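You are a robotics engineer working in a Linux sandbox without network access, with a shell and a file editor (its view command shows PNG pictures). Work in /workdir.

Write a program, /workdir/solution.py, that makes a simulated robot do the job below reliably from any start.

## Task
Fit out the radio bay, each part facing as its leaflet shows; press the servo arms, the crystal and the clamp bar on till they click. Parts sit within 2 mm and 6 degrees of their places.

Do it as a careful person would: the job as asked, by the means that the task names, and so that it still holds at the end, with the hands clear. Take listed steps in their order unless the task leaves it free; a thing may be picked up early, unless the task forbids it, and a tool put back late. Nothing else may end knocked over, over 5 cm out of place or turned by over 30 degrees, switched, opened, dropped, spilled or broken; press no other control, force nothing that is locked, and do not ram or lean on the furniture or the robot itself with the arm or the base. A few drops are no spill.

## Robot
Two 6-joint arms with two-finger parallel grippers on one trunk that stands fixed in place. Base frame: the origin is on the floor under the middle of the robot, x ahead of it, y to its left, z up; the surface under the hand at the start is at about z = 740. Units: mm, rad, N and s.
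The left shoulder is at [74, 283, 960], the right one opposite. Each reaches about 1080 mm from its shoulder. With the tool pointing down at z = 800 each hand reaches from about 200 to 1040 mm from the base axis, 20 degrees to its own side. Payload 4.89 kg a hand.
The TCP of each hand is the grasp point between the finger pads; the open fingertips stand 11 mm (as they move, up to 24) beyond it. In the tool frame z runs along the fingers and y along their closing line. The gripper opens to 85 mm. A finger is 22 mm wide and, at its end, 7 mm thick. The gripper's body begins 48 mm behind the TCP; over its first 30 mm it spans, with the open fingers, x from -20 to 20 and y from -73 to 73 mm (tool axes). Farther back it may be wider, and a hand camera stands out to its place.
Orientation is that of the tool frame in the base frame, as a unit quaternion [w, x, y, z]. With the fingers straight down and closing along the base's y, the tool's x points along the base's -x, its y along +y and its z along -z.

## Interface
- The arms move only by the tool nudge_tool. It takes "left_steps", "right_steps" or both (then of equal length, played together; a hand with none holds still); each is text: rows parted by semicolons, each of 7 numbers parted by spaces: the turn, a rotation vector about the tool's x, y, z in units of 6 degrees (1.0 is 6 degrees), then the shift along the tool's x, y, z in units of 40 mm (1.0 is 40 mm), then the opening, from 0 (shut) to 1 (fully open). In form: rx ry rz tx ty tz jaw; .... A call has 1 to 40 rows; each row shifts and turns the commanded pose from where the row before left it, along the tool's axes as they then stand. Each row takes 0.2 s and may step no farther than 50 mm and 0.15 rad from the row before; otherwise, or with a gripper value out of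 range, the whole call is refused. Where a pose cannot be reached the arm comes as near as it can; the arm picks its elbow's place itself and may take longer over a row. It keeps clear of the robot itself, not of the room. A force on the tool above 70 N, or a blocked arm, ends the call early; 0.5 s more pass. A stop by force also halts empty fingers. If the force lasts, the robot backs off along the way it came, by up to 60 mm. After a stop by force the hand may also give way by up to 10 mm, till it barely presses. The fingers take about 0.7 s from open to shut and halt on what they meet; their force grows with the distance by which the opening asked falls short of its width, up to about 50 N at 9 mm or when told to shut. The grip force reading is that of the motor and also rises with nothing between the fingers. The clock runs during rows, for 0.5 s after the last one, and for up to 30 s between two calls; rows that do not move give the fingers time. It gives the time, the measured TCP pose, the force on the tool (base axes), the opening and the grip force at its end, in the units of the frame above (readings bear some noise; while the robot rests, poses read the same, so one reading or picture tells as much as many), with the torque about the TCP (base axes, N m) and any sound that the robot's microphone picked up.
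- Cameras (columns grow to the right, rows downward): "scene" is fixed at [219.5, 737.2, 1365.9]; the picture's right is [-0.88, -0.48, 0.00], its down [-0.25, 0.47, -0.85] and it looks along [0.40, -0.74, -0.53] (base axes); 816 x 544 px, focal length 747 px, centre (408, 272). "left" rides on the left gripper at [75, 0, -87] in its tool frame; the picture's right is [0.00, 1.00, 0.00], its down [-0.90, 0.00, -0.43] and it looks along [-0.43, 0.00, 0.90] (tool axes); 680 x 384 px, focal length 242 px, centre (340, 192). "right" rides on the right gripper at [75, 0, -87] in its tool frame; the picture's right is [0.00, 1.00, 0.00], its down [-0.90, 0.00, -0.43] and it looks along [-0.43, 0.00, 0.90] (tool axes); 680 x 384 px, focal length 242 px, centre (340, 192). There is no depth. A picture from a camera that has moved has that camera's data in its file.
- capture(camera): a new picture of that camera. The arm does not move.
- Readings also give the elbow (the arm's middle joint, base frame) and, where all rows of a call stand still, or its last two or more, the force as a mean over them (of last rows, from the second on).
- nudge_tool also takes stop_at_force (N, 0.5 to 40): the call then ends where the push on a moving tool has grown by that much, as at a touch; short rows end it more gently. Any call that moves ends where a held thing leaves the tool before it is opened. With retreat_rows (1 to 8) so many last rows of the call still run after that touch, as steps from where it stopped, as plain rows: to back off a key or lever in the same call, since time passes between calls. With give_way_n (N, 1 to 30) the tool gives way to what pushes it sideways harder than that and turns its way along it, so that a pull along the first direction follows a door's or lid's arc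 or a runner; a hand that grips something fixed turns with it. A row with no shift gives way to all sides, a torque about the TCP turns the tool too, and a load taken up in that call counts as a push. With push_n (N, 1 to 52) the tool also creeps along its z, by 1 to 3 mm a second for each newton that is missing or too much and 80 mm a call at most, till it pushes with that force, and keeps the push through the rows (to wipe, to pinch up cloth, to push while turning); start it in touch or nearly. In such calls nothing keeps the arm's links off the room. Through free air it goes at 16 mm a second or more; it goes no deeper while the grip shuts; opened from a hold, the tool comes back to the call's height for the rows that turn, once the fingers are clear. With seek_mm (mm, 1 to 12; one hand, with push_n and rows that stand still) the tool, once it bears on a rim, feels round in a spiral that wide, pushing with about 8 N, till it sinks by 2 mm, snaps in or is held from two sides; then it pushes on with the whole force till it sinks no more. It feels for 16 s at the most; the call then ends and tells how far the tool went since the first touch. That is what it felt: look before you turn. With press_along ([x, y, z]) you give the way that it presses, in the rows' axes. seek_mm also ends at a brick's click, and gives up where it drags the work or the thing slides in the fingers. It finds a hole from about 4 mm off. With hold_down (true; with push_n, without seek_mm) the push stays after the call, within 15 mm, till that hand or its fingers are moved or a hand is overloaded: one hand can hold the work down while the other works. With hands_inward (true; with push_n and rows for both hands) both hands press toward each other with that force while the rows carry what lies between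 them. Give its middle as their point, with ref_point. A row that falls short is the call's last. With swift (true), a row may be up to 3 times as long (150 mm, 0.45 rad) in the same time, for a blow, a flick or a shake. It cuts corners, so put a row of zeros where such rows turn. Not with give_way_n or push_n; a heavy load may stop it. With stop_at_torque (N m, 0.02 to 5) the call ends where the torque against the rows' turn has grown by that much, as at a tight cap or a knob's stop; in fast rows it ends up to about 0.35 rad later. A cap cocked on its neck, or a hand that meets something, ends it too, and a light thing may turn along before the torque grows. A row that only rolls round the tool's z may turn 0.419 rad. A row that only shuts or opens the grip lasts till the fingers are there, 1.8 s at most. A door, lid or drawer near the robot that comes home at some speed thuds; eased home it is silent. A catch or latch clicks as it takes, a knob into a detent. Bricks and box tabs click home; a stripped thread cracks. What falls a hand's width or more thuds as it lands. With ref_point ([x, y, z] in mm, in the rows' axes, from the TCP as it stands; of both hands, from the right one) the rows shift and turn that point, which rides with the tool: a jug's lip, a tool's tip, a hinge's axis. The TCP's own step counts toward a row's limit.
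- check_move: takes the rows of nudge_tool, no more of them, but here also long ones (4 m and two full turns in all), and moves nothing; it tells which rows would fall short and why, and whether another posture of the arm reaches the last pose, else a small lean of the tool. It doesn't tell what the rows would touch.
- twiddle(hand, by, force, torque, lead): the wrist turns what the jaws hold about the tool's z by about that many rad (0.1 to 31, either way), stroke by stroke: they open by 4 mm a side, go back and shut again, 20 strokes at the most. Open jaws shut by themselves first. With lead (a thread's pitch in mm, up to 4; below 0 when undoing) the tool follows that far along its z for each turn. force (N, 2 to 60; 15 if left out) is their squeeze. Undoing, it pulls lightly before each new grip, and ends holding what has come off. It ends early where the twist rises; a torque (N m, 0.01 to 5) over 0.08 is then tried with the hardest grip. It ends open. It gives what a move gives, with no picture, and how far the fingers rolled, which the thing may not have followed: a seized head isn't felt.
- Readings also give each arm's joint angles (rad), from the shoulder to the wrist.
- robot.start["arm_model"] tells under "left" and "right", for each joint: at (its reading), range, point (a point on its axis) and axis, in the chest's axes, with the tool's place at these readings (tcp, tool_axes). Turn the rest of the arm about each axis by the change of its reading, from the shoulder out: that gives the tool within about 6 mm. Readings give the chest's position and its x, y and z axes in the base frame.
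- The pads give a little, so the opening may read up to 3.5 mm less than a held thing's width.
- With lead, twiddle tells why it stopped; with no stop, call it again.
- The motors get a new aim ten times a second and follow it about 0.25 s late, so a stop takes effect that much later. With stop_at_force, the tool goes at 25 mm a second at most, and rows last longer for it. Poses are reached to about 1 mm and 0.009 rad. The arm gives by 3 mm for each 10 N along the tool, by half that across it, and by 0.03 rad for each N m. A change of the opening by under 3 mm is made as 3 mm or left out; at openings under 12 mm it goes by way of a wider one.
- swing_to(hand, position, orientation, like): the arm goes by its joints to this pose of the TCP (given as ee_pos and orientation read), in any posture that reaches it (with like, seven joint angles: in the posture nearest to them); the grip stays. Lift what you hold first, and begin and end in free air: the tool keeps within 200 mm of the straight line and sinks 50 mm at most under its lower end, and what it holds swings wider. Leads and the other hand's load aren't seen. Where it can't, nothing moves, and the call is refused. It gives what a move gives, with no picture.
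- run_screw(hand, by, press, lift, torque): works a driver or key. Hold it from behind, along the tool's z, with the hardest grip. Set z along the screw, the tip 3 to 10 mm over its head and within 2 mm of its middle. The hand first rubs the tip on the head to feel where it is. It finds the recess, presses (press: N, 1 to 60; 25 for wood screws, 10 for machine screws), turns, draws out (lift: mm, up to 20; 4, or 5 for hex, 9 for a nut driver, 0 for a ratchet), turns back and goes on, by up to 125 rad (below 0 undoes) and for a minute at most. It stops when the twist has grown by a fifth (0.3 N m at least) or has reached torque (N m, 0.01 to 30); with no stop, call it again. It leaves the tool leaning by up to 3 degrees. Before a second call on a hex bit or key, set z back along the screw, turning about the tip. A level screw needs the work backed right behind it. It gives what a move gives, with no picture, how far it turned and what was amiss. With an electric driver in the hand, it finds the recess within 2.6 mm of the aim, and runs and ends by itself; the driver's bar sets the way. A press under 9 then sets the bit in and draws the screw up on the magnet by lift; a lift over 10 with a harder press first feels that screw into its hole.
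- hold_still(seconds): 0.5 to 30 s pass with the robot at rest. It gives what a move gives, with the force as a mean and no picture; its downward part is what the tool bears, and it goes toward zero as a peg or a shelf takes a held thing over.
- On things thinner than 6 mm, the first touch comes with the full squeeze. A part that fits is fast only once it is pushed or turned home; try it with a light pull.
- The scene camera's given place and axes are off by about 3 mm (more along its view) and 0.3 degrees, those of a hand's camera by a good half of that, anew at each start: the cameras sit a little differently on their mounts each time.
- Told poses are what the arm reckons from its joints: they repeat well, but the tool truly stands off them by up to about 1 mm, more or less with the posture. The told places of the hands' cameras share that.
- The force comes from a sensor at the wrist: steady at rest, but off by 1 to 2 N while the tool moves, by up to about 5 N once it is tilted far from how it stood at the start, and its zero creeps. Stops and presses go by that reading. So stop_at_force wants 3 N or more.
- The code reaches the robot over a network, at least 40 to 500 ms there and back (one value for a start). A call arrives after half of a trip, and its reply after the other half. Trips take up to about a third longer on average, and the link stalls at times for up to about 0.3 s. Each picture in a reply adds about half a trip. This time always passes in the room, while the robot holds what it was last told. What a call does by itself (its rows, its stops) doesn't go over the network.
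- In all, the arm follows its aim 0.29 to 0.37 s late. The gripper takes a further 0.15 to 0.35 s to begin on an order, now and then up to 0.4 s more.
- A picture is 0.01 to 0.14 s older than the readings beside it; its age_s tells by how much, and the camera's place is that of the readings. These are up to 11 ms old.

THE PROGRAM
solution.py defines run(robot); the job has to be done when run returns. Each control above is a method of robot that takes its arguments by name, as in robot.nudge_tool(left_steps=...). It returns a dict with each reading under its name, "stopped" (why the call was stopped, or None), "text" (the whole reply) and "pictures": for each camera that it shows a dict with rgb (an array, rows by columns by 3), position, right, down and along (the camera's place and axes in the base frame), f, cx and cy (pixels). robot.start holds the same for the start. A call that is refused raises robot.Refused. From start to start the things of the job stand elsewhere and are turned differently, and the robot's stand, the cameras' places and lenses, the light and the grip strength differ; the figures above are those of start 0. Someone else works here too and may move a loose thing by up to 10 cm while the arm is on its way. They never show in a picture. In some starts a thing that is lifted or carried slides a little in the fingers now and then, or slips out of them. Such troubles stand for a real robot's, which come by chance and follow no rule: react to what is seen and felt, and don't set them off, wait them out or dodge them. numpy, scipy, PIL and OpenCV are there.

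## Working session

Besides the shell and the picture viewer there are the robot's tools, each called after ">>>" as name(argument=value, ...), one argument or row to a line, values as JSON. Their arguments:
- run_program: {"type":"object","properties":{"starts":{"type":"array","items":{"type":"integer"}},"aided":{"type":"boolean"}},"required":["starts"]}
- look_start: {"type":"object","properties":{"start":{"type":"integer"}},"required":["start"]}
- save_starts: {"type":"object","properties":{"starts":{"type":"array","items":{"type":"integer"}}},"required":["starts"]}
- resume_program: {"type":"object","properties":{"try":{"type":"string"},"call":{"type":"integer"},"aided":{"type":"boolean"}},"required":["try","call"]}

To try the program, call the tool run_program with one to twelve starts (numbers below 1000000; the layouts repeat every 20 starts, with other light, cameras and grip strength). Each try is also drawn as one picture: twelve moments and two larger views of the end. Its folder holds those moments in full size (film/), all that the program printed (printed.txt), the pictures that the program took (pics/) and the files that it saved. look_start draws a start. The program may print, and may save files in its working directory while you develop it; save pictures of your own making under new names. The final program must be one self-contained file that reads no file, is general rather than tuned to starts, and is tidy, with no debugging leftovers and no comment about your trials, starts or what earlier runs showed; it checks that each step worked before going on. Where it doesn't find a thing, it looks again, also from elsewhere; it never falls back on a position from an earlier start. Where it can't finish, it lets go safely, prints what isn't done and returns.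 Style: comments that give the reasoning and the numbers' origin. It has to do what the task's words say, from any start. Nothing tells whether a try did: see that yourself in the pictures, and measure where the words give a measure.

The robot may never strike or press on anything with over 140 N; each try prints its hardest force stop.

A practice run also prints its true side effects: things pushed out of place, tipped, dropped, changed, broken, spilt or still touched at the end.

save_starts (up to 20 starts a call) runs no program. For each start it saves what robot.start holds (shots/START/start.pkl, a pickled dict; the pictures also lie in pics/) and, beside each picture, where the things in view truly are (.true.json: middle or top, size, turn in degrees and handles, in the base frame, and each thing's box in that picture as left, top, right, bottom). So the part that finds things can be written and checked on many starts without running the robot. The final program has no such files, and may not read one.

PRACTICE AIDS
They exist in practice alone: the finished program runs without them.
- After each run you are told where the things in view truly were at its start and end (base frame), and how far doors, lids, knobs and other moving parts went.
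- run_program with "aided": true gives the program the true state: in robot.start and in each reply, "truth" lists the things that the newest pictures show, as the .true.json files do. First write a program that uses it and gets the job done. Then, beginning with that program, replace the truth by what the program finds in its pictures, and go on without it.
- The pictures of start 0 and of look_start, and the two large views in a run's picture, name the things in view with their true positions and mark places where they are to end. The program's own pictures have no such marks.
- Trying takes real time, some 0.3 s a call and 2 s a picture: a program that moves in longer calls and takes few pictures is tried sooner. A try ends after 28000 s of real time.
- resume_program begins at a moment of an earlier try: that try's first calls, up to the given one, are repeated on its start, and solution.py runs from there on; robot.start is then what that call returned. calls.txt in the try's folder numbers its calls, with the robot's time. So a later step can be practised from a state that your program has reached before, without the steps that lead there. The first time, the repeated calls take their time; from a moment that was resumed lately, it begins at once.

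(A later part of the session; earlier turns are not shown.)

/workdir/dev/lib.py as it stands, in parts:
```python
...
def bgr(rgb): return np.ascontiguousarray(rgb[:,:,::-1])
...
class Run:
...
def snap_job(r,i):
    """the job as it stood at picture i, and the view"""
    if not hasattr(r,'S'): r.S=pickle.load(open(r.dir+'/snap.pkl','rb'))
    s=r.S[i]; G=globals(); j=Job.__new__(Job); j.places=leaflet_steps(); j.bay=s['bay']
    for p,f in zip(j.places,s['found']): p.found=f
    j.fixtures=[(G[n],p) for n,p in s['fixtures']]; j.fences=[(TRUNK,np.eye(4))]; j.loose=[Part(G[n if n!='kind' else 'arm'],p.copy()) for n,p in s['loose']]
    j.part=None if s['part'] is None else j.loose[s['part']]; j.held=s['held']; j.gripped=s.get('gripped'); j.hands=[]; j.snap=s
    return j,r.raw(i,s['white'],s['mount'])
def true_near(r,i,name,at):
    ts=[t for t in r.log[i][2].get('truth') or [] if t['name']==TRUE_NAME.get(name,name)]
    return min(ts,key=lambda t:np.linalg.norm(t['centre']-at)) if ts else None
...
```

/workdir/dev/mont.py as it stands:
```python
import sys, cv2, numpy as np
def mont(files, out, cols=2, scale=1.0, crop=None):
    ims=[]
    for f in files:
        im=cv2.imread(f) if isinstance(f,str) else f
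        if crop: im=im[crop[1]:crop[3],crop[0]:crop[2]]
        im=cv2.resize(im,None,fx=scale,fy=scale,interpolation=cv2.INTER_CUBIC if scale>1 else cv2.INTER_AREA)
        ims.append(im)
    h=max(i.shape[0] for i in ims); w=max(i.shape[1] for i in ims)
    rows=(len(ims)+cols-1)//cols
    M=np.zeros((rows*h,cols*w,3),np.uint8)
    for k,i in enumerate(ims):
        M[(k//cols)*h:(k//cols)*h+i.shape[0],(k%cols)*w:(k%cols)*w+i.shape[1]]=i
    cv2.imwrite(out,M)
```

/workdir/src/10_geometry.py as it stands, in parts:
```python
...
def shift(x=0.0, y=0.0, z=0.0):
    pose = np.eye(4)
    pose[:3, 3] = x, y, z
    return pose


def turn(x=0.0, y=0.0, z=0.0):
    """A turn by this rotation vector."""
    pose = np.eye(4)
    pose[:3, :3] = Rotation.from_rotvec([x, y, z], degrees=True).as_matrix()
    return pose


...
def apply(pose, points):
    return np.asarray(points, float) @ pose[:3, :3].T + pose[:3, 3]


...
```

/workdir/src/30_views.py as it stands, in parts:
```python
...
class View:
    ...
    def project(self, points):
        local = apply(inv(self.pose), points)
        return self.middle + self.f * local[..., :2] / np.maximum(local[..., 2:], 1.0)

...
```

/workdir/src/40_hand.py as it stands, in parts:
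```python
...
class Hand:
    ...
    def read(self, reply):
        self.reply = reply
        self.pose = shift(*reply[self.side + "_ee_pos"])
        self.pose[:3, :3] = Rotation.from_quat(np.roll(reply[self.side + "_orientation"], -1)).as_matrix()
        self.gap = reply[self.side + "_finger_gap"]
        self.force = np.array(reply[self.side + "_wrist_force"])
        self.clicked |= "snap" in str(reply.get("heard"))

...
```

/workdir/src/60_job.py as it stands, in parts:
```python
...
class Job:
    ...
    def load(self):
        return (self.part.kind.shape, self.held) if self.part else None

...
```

```bash
cd /workdir; ls runs/026_start301/pics/*.png | tail -4; ls runs/026_start305/pics/*.png | tail -2; python - <<'EOF'
import cv2, glob, json, numpy as np
def last(d,k=-1):
    f=sorted(glob.glob(d+'/pics/*.png'))[k]; return cv2.imread(f)
a=last('runs/026_start301'); b=last('runs/026_start306')
c=cv2.imread('runs/026_start301/pics/009_left.png'); d=cv2.imread('runs/026_start301/pics/018_right.png')
m=np.vstack([np.hstack([a,b]),np.hstack([c,d])])
cv2.imwrite('dev/m1.png',m)
EOF
```

```text
runs/026_start301/pics/295_right.png
runs/026_start301/pics/298_right.png
runs/026_start301/pics/303_right.png
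runs/026_start301/pics/310_right.png
runs/026_start305/pics/304_left.png
runs/026_start305/pics/311_left.png
```

View /workdir/dev/m1.png

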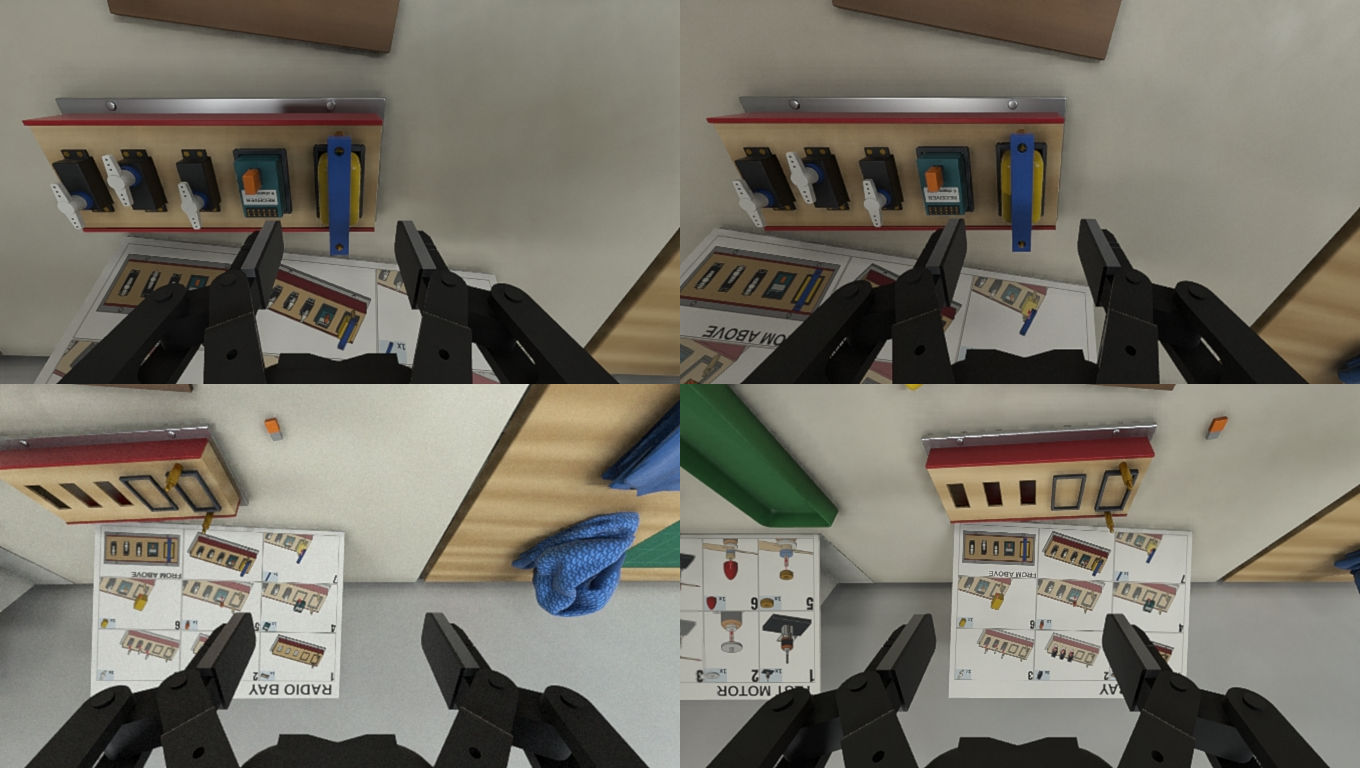

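```bash
cd /workdir; ls runs | head -30; ls pics | head; ls shots | head -3; ls shots/0 shots/0/pics 2>/dev/null; for d in runs/001* runs/002*; do echo $d; ls $d/pics/*.png | wc -l; done; ls dev
```

```text
002_start2
003_start2
004_start2
005_start2
006_start2
007_start2
008_start2
009_start100
009_start101
009_start102
009_start103
009_start105
009_start106
009_start107
009_start108
009_start109
009_start4
010_start110
010_start111
010_start112
010_start113
010_start114
010_start115
010_start116
010_start117
010_start118
010_start119
011_start200
012_start201
012_start202
0
1
10
shots/0:
pics
start.pkl

shots/0/pics:
000_left.json
000_left.png
000_left.true.json
000_right.json
000_right.png
000_right.true.json
000_scene.json
000_scene.png
000_scene.true.json
runs/001*
0
runs/002_start2
14
armtest.py
base0.py
base1.py
both.sh
build.sh
colours.pkl
common.py
dimfit.py
dims.json
dragtest.py
drop.py
e40.py
exp1.py
exp2.py
exp3.py
exp4.py
expbase.py
final.sh
fit005.pkl
held.pkl
heldlist.pkl
lib.py
m1.png
m2.png
mkheld.py
models_p.py
mont.py
pics.py
pp.py
pr.sh
rect.py
show.py
snap.py
solution_012.py
solution_026.py
src_012
src_016
src_018
src_023
src_025
sub.py
t1.py
t10.py
t11.py
t12.py
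t13.py
t14.py
t15.py
t16.py
t17.py
t18.py
t19.py
t2.py
t20.py
t21.py
t22.py
t23.py
t24.py
t25.py
t26.py
t27.py
t28.py
t29.py
t3.py
t30.py
t31.py
t32.py
t33.py
t34.py
t4.py
t5.py
t6.py
t7.py
t8.py
t9.py
tail.py
two.shls: cannot access 'runs/001*/pics/*.png': No such file or directory
```

```bash
cd /workdir; for d in runs/00[2-8]*; do echo $d $(ls $d/pics/*.png | wc -l); done; cat dev/rect.py | head -30; cat dev/lib.py; cat shots/0/pics/000_right.true.json | head -c 1500; python - <<'EOF'
import cv2, glob, numpy as np
fs=sorted(glob.glob('/workdir/runs/002_start2/pics/*.png'))[3:]
ims=[cv2.resize(cv2.imread(f),(453,256)) for f in fs]
for f,i in zip(fs,ims): cv2.putText(i,f.split('/')[-1],(5,20),0,0.6,(0,0,255),2)
ims+= [np.zeros_like(ims[0])]*(-len(ims)%3)
cv2.imwrite('/workdir/dev/m1.png',np.vstack([np.hstack(ims[k:k+3]) for k in range(0,len(ims),3)]))
EOF
```

```text
runs/002_start2 14
runs/003_start2 68
runs/004_start2 35
runs/005_start2 101
runs/006_start2 50
runs/007_start2 17
runs/008_start2 29
import numpy as np, cv2
def rectify(c, org, yaw, z, xr, yr, s=6, grid=10):
    a=np.radians(yaw); ex=np.array([np.cos(a),np.sin(a),0]); ey=np.array([-np.sin(a),np.cos(a),0])
    u,v=np.meshgrid(np.arange(xr[0],xr[1],1/s),np.arange(yr[1],yr[0],-1/s))
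    P=np.array([org[0],org[1],z])+u[...,None]*ex+v[...,None]*ey-c['position']
    d=P@c['along']
    w=cv2.remap(np.ascontiguousarray(c['rgb'][:,:,::-1]),(P@c['right']/d*c['f']+c['cx']-.5).astype('f4'),(P@c['down']/d*c['f']+c['cy']-.5).astype('f4'),cv2.INTER_CUBIC)
    if grid:
        for x in np.arange(np.ceil(xr[0]/grid)*grid,xr[1],grid):
            for y in np.arange(np.ceil(yr[0]/grid)*grid,yr[1],grid):
                cv2.circle(w,(int((x-xr[0])*s),int((yr[1]-y)*s)),2 if x==0 or y==0 else 1,(0,255,0),-1)
    return w
import sys,pickle,glob,json,time; sys.path.insert(0,'/workdir/dev')
for _f in sorted(glob.glob('/workdir/src/[0-9]*.py')): exec(compile(open(_f).read(),_f,'exec'))
from mont import mont
np.set_printoptions(precision=2,suppress=True,linewidth=170)
class FakeRobot:
    def __init__(s,k): s.start=pickle.load(open('/workdir/shots/%d/start.pkl'%k,'rb'))
def wire(im,v,shape,T,scale,col=(0,255,0)):
    px=v.project(apply(T,shape.edges[:,:3]))
    for p in px: cv2.circle(im,tuple(((p+.5)*scale).astype(int)),1,col,-1)
SURV=sorted(glob.glob('/workdir/runs/009_*')+glob.glob('/workdir/runs/010_*'))
def bgr(rgb): return np.ascontiguousarray(rgb[:,:,::-1])
def mkview(side,o,c,white=None,mount=MOUNT):
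    pic=c['pictures'][side]
    tool=camera_pose(pic)@inv(MOUNT); tool[:3,3]=o[side+'_ee_pos']
    v=View(pic,tool@mount,table_colour(pic['rgb']) if white is None else white,tool,o[side+'_finger_gap']); v.rgb=pic['rgb']; v.truth=c.get('truth')
    return v
NAMES={'radio bay':BAY,'standard servo':SERVO,'radio receiver':RECEIVER,'receiver pack':PACK,'servo arm':ARM,'receiver crystal':CRYSTAL,'clamp bar':BAR,'small parts board':BOARD}
def true_pose(t):
    c=t['centre']; n=t['name']
    if n=='receiver crystal' and t['tilt']>45:
        return shift(*c[:2],c[2]+.5)@turn(z=t['yaw'])@turn(y=-t['tilt'])@shift(z=-11.5)
    z={'servo arm':759.9,'clamp bar':758.1}.get(n,740) if t['foot_top_z'][0]<765 else t['foot_top_z'][0]
    return shift(c[0],c[1],z)@turn(z=t['yaw'])
def true_things(truth): return [(t['name'],NAMES[t['name']],true_pose(t)) for t in truth if t['name'] in NAMES]
def overlay(v,things,scale=5,pad=12,edges=True,box_=None,reach=2,others=[]):
    im=cv2.resize(np.ascontiguousarray(v.rgb[:,:,::-1]),None,fx=scale,fy=scale,interpolation=cv2.INTER_CUBIC)
    allp=[]
    for i,(sh,T) in enumerate(things):
        pts,ww_,px,n,a,b=outline(v,sh,T,things[:i]+things[i+1:]+others); allp.append(px)
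        if not len(px): continue
        m,w=find_edges(v,px,n,a,b,reach)
        for p,q,ww in zip(px,px+m[:,None]*n,w):
            cv2.circle(im,tuple(((p+.5)*scale).astype(int)),1,(0,255,0),-1)
            if edges and ww>.3: cv2.circle(im,tuple(((q+.5)*scale).astype(int)),1,(255,0,255),-1)
    allp=np.vstack(allp)
    if box_ is None:
        if not len(allp): return im[:10,:10]
        lo=np.maximum(allp.min(0)-pad,0); hi=allp.max(0)+pad
    else: lo,hi=np.array(box_[:2]),np.array(box_[2:])
    lo=(lo*scale).astype(int); hi=(hi*scale).astype(int)
    return im[lo[1]:hi[1],lo[0]:hi[0]]
TN={'bay':'radio bay','board':'small parts board','tray':'green scrap tray','servo':'standard servo','receiver':'radio receiver','pack':'receiver pack','crystal':'receiver crystal','arm':'servo arm','bar':'clamp bar'}
def load_survey(tag,calib=True):
    d=[x for x in SURV if x[-3:]==tag][0]
    st,log=pickle.load(open(d+'/log.pkl','rb'))
    white={s:table_colour(c['pictures'][s]['rgb']) for n,s,o,c in log if n=='A'}
    mount={}
    for n,s,o,c in log:
        if n=='A':
            v=mkview(s,o,c,white[s]); pose,sh=fit([v],v.fingers[0],v.tool,[1.5,1.5,1.5,.01,.01,.01]); mount[s]=inv(pose)@v.pose if calib else MOUNT
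            load_survey.cal[s]=(twist(inv(v.tool)@pose)[:3],sh)
    V=[mkview(s,o,c,white[s],mount[s]) for n,s,o,c in log]
    TR=list({(t['name'],tuple(t['centre'])):t for t in st['truth']+[t for l in log[:6] for t in l[3]['truth']]}.values())
    return V,TR,log
load_survey.cal={}
class Run:
    def __init__(s,tag):
        s.dir=sorted(glob.glob("/workdir/runs/*%s/log.pkl"%tag))[-1][:-8]
        s.start,s.log=pickle.load(open(s.dir+'/log.pkl','rb')); s.notes=open(s.dir+'/notes.txt').read().split('\n'); s.cal={}
    def reading(s,i):
        while s.log[i][0]=='capture': i-=1
        return s.log[i][2]
    def pic(s,i):
        side=s.log[i][1]['camera']; p=dict(s.log[i][2]['pictures'][side]); p['rgb']=cv2.imdecode(p['rgb'],1); return side,p
    def raw(s,i,white=None,mount=MOUNT):
        side,p=s.pic(i); return mkview(side,s.reading(i),dict(pictures={side:p},truth=s.log[i][2].get('truth')),white,mount)
    def view(s,i):
        side=s.log[i][1]['camera']
        if side not in s.cal:
            ids=[k for k,l in enumerate(s.log) if l[0]=='capture' and l[1]['camera']==side][:3]
            w=s.raw(ids[0]).white; h=Hand.__new__(Hand); h.calibrate([s.raw(k,w) for k in ids]); s.cal[side]=(w,h.mount)
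        return s.raw(i,*s.cal[side])
    def tool(s,i,side):
        h=Hand.__new__(Hand); h.side=side; h.clicked=False; h.read(s.reading(i)); return h
    def show(s,a,b,name=None):
        for i in range(a,min(b,len(s.log))):
            n,kw,r=s.log[i]
            if n=='capture':
                side=kw['camera']; h=s.tool(i,side); out='%d look %s'%(i,side[0])
                ts=[t for t in r.get('truth') or [] if (name or 'zzz') in t['name']]
                if ts:
                    t=min(ts,key=lambda t:np.linalg.norm(t['centre']-h.pose[:3,3])); out+=' true %s yaw %s tilt %s intool %s'%(t['centre'],t['yaw'],t['tilt'],apply(inv(h.pose),t['centre']))
            else:
                side='left' if 'left_steps' in kw else 'right'; h=s.tool(i,side)
                out='%d %s rows %d %s -> %s F %s gap %.1f %s'%(i,side[0],len(kw[side+'_steps'].split(';')),{k[:8]:v for k,v in kw.items() if 'steps' not in k and k!='press_along'},h.pose[:3,3],h.force,h.gap,(r['stopped'] or '')[14:110])
            print(out)
            for l in s.notes:
                if l.startswith('#%d '%i): print('      ',l[:170])
    def crop(s,i,box=(230,110,450,330),scale=2):
        im=bgr(s.pic(i)[1]['rgb'])[box[1]:box[3],box[0]:box[2]]; im=cv2.resize(im,None,fx=scale,fy=scale,interpolation=cv2.INTER_CUBIC)
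        cv2.putText(im,str(i),(3,14),0,.5,(0,255,0),1); return im
TRUE_NAME={'servo':'standard servo','receiver':'radio receiver','pack':'receiver pack','crystal':'receiver crystal','servo arm':'servo arm','clamp bar':'clamp bar'}
def snap_job(r,i):
    """the job as it stood at picture i, and the view"""
    if not hasattr(r,'S'): r.S=pickle.load(open(r.dir+'/snap.pkl','rb'))
    s=r.S[i]; G=globals(); j=Job.__new__(Job); j.places=leaflet_steps(); j.bay=s['bay']
    for p,f in zip(j.places,s['found']): p.found=f
    j.fixtures=[(G[n],p) for n,p in s['fixtures']]; j.fences=[(TRUNK,np.eye(4))]; j.loose=[Part(G[n if n!='kind' else 'arm'],p.copy()) for n,p in s['loose']]
    j.part=None if s['part'] is None else j.loose[s['part']]; j.held=s['held']; j.gripped=s.get('gripped'); j.hands=[]; j.snap=s
    return j,r.raw(i,s['white'],s['mount'])
def true_near(r,i,name,at):
    ts=[t for t in r.log[i][2].get('truth') or [] if t['name']==TRUE_NAME.get(name,name)]
    return min(ts,key=lambda t:np.linalg.norm(t['centre']-at)) if ts else None
def note(*a): pass
{"time_s": 0.0, "things": [{"name": "radio bay", "centre": [734.0, 41.0, 781.0], "size": [270.0, 120.0, 83.0], "yaw": -94.0, "tilt": 0, "foot_top_z": [740.0, 823.0], "box": [398, 211, 564, 290]}, {"name": "standard servo", "centre": [649.0, 327.0, 762.0], "size": [20.0, 54.0, 45.0], "yaw": 139.0, "tilt": 0, "foot_top_z": [740.0, 785.0], "box": [630, 193, 674, 222]}, {"name": "standard servo", "centre": [723.0, 224.0, 762.0], "size": [20.0, 54.0, 45.0], "yaw": 127.0, "tilt": 0, "foot_top_z": [740.0, 785.0], "box": [559, 227, 591, 257]}, {"name": "standard servo", "centre": [734.0, 358.0, 762.0], "size": [20.0, 54.0, 45.0], "yaw": 69.0, "tilt": 0, "foot_top_z": [740.0, 785.0], "box": [621, 232, 668, 262]}, {"name": "radio receiver",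 "centre": [768.0, -197.0, 750.0], "size": [30.0, 46.0, 20.0], "yaw": 164.0, "tilt": 0, "foot_top_z": [740.0, 759.0], "box": [337, 246, 363, 268]}, {"name": "receiver pack", "centre": [594.0, -80.0, 754.0], "size": [29.0, 52.0, 29.0], "yaw": 112.0, "tilt": 0, "foot_top_z": [740.0, 769.0], "box": [408, 160, 434, 195]}, {"name": "servo arm", "centre": [525.0, 161.0, 765.0], "size": [12.0, 38.0, 10.0], "yaw": -75.0, "tilt": 0, "foot_top_z": [760.0, 769.0], "box": [583, 125, 597, 150]}, {"name": "servo arm", "centre": [535.0, 127.0, 765.0], "size": [12.0, 38.0, 10.0], "yaw": -75.0, "tilt": 0, "foot_top_z": [760.0, 769.0], "box": [559, 131, 572, 156]}, {"name": "servo arm", "centre": [544.0, 93.0, 765.0], "size": [12.0, 38.0, 10.0], "yaw": -75.0, "tilt": 
```

View /workdir/dev/m1.png

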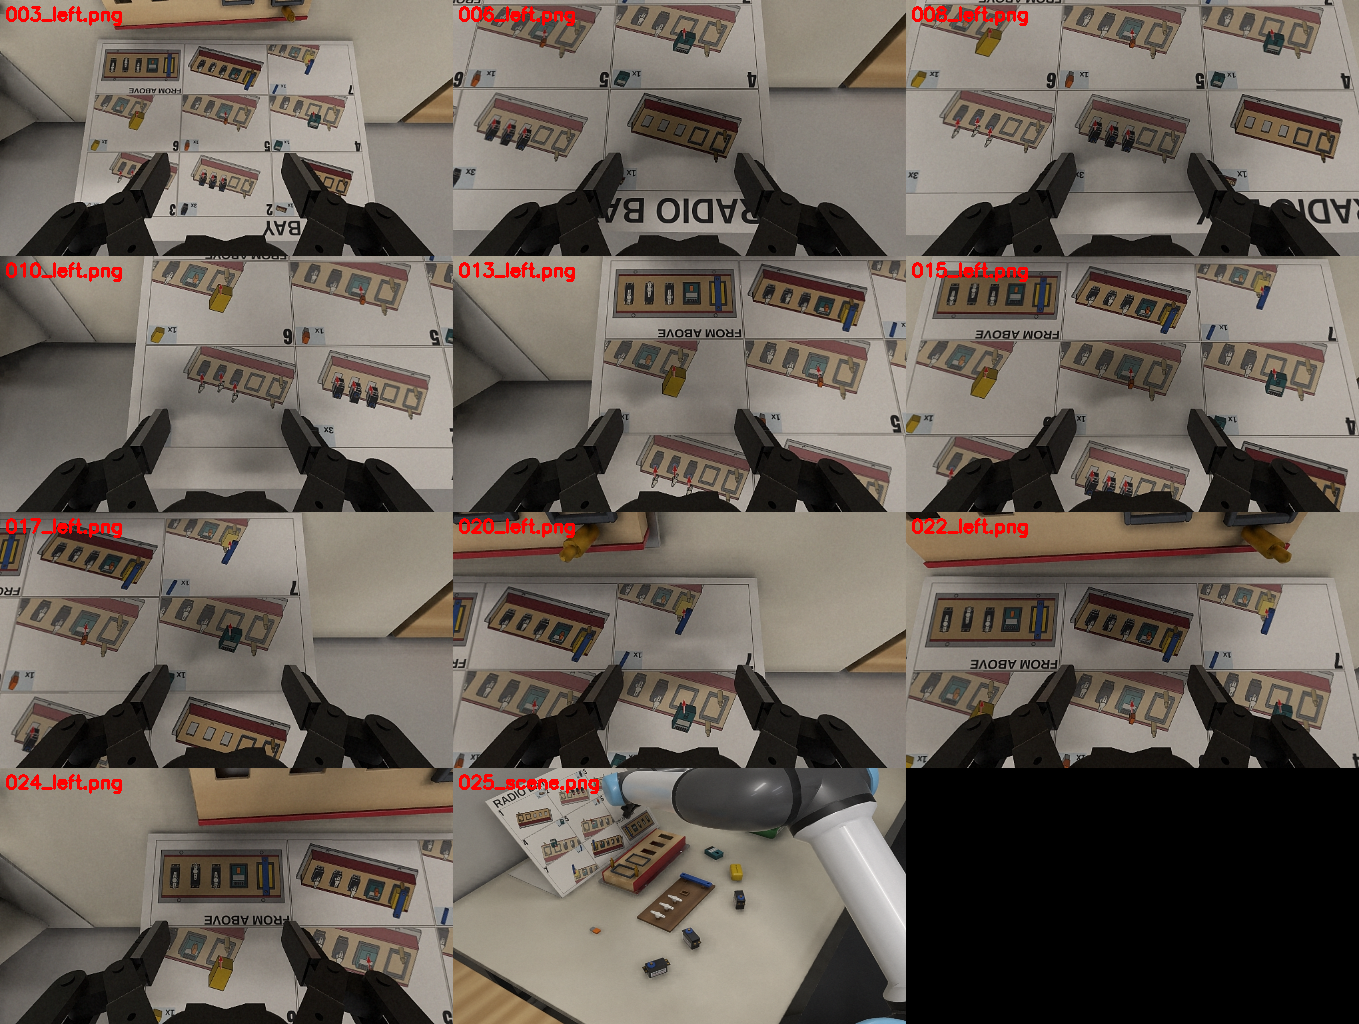

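```bash
cd /workdir; python - <<'EOF'
exec(open('/workdir/dev/lib.py').read())
def crop(f,x,y,r,s):
    im=cv2.imread('runs/002_start2/pics/'+f)
    c=im[max(0,y-r):y+r,max(0,x-r):x+r]; c=cv2.resize(c,(2*r*s,2*r*s),interpolation=cv2.INTER_CUBIC)
    return cv2.rotate(cv2.convertScaleAbs(c,alpha=1.6),cv2.ROTATE_180)
a=[crop('010_left.png',330,60,36,6),crop('013_left.png',332,185,36,6),crop('024_left.png',395,165,36,6)]
b=[]
for tag in ('start257','start258','start260'):
    r=Run(tag); r.S=pickle.load(open(r.dir+'/snap.pkl','rb'))
    i=[int(l.split()[0][1:]) for l in r.notes if ' sight pack' in l][-1]
    j,v=snap_job(r,i); p=[p for p in j.loose if p.kind is pack][0]
    t=true_near(r,i,'pack',p.pose[:3,3]); T=shift(*p.pose[:3,3])@turn(z=t['yaw'])
    x,y=np.meshgrid(np.linspace(30,-30,432),np.linspace(-30,30,432),indexing='ij')
    px=v.project(apply(T,np.stack([x,-y,0*x+29],-1))).astype('f4')
    b.append(cv2.convertScaleAbs(cv2.remap(bgr(v.rgb),px[...,0],px[...,1],cv2.INTER_CUBIC),alpha=1.5))
cv2.imwrite('dev/m1.png',np.vstack([np.hstack(a),np.hstack(b)]))
EOF
```

```text
(no output)
```

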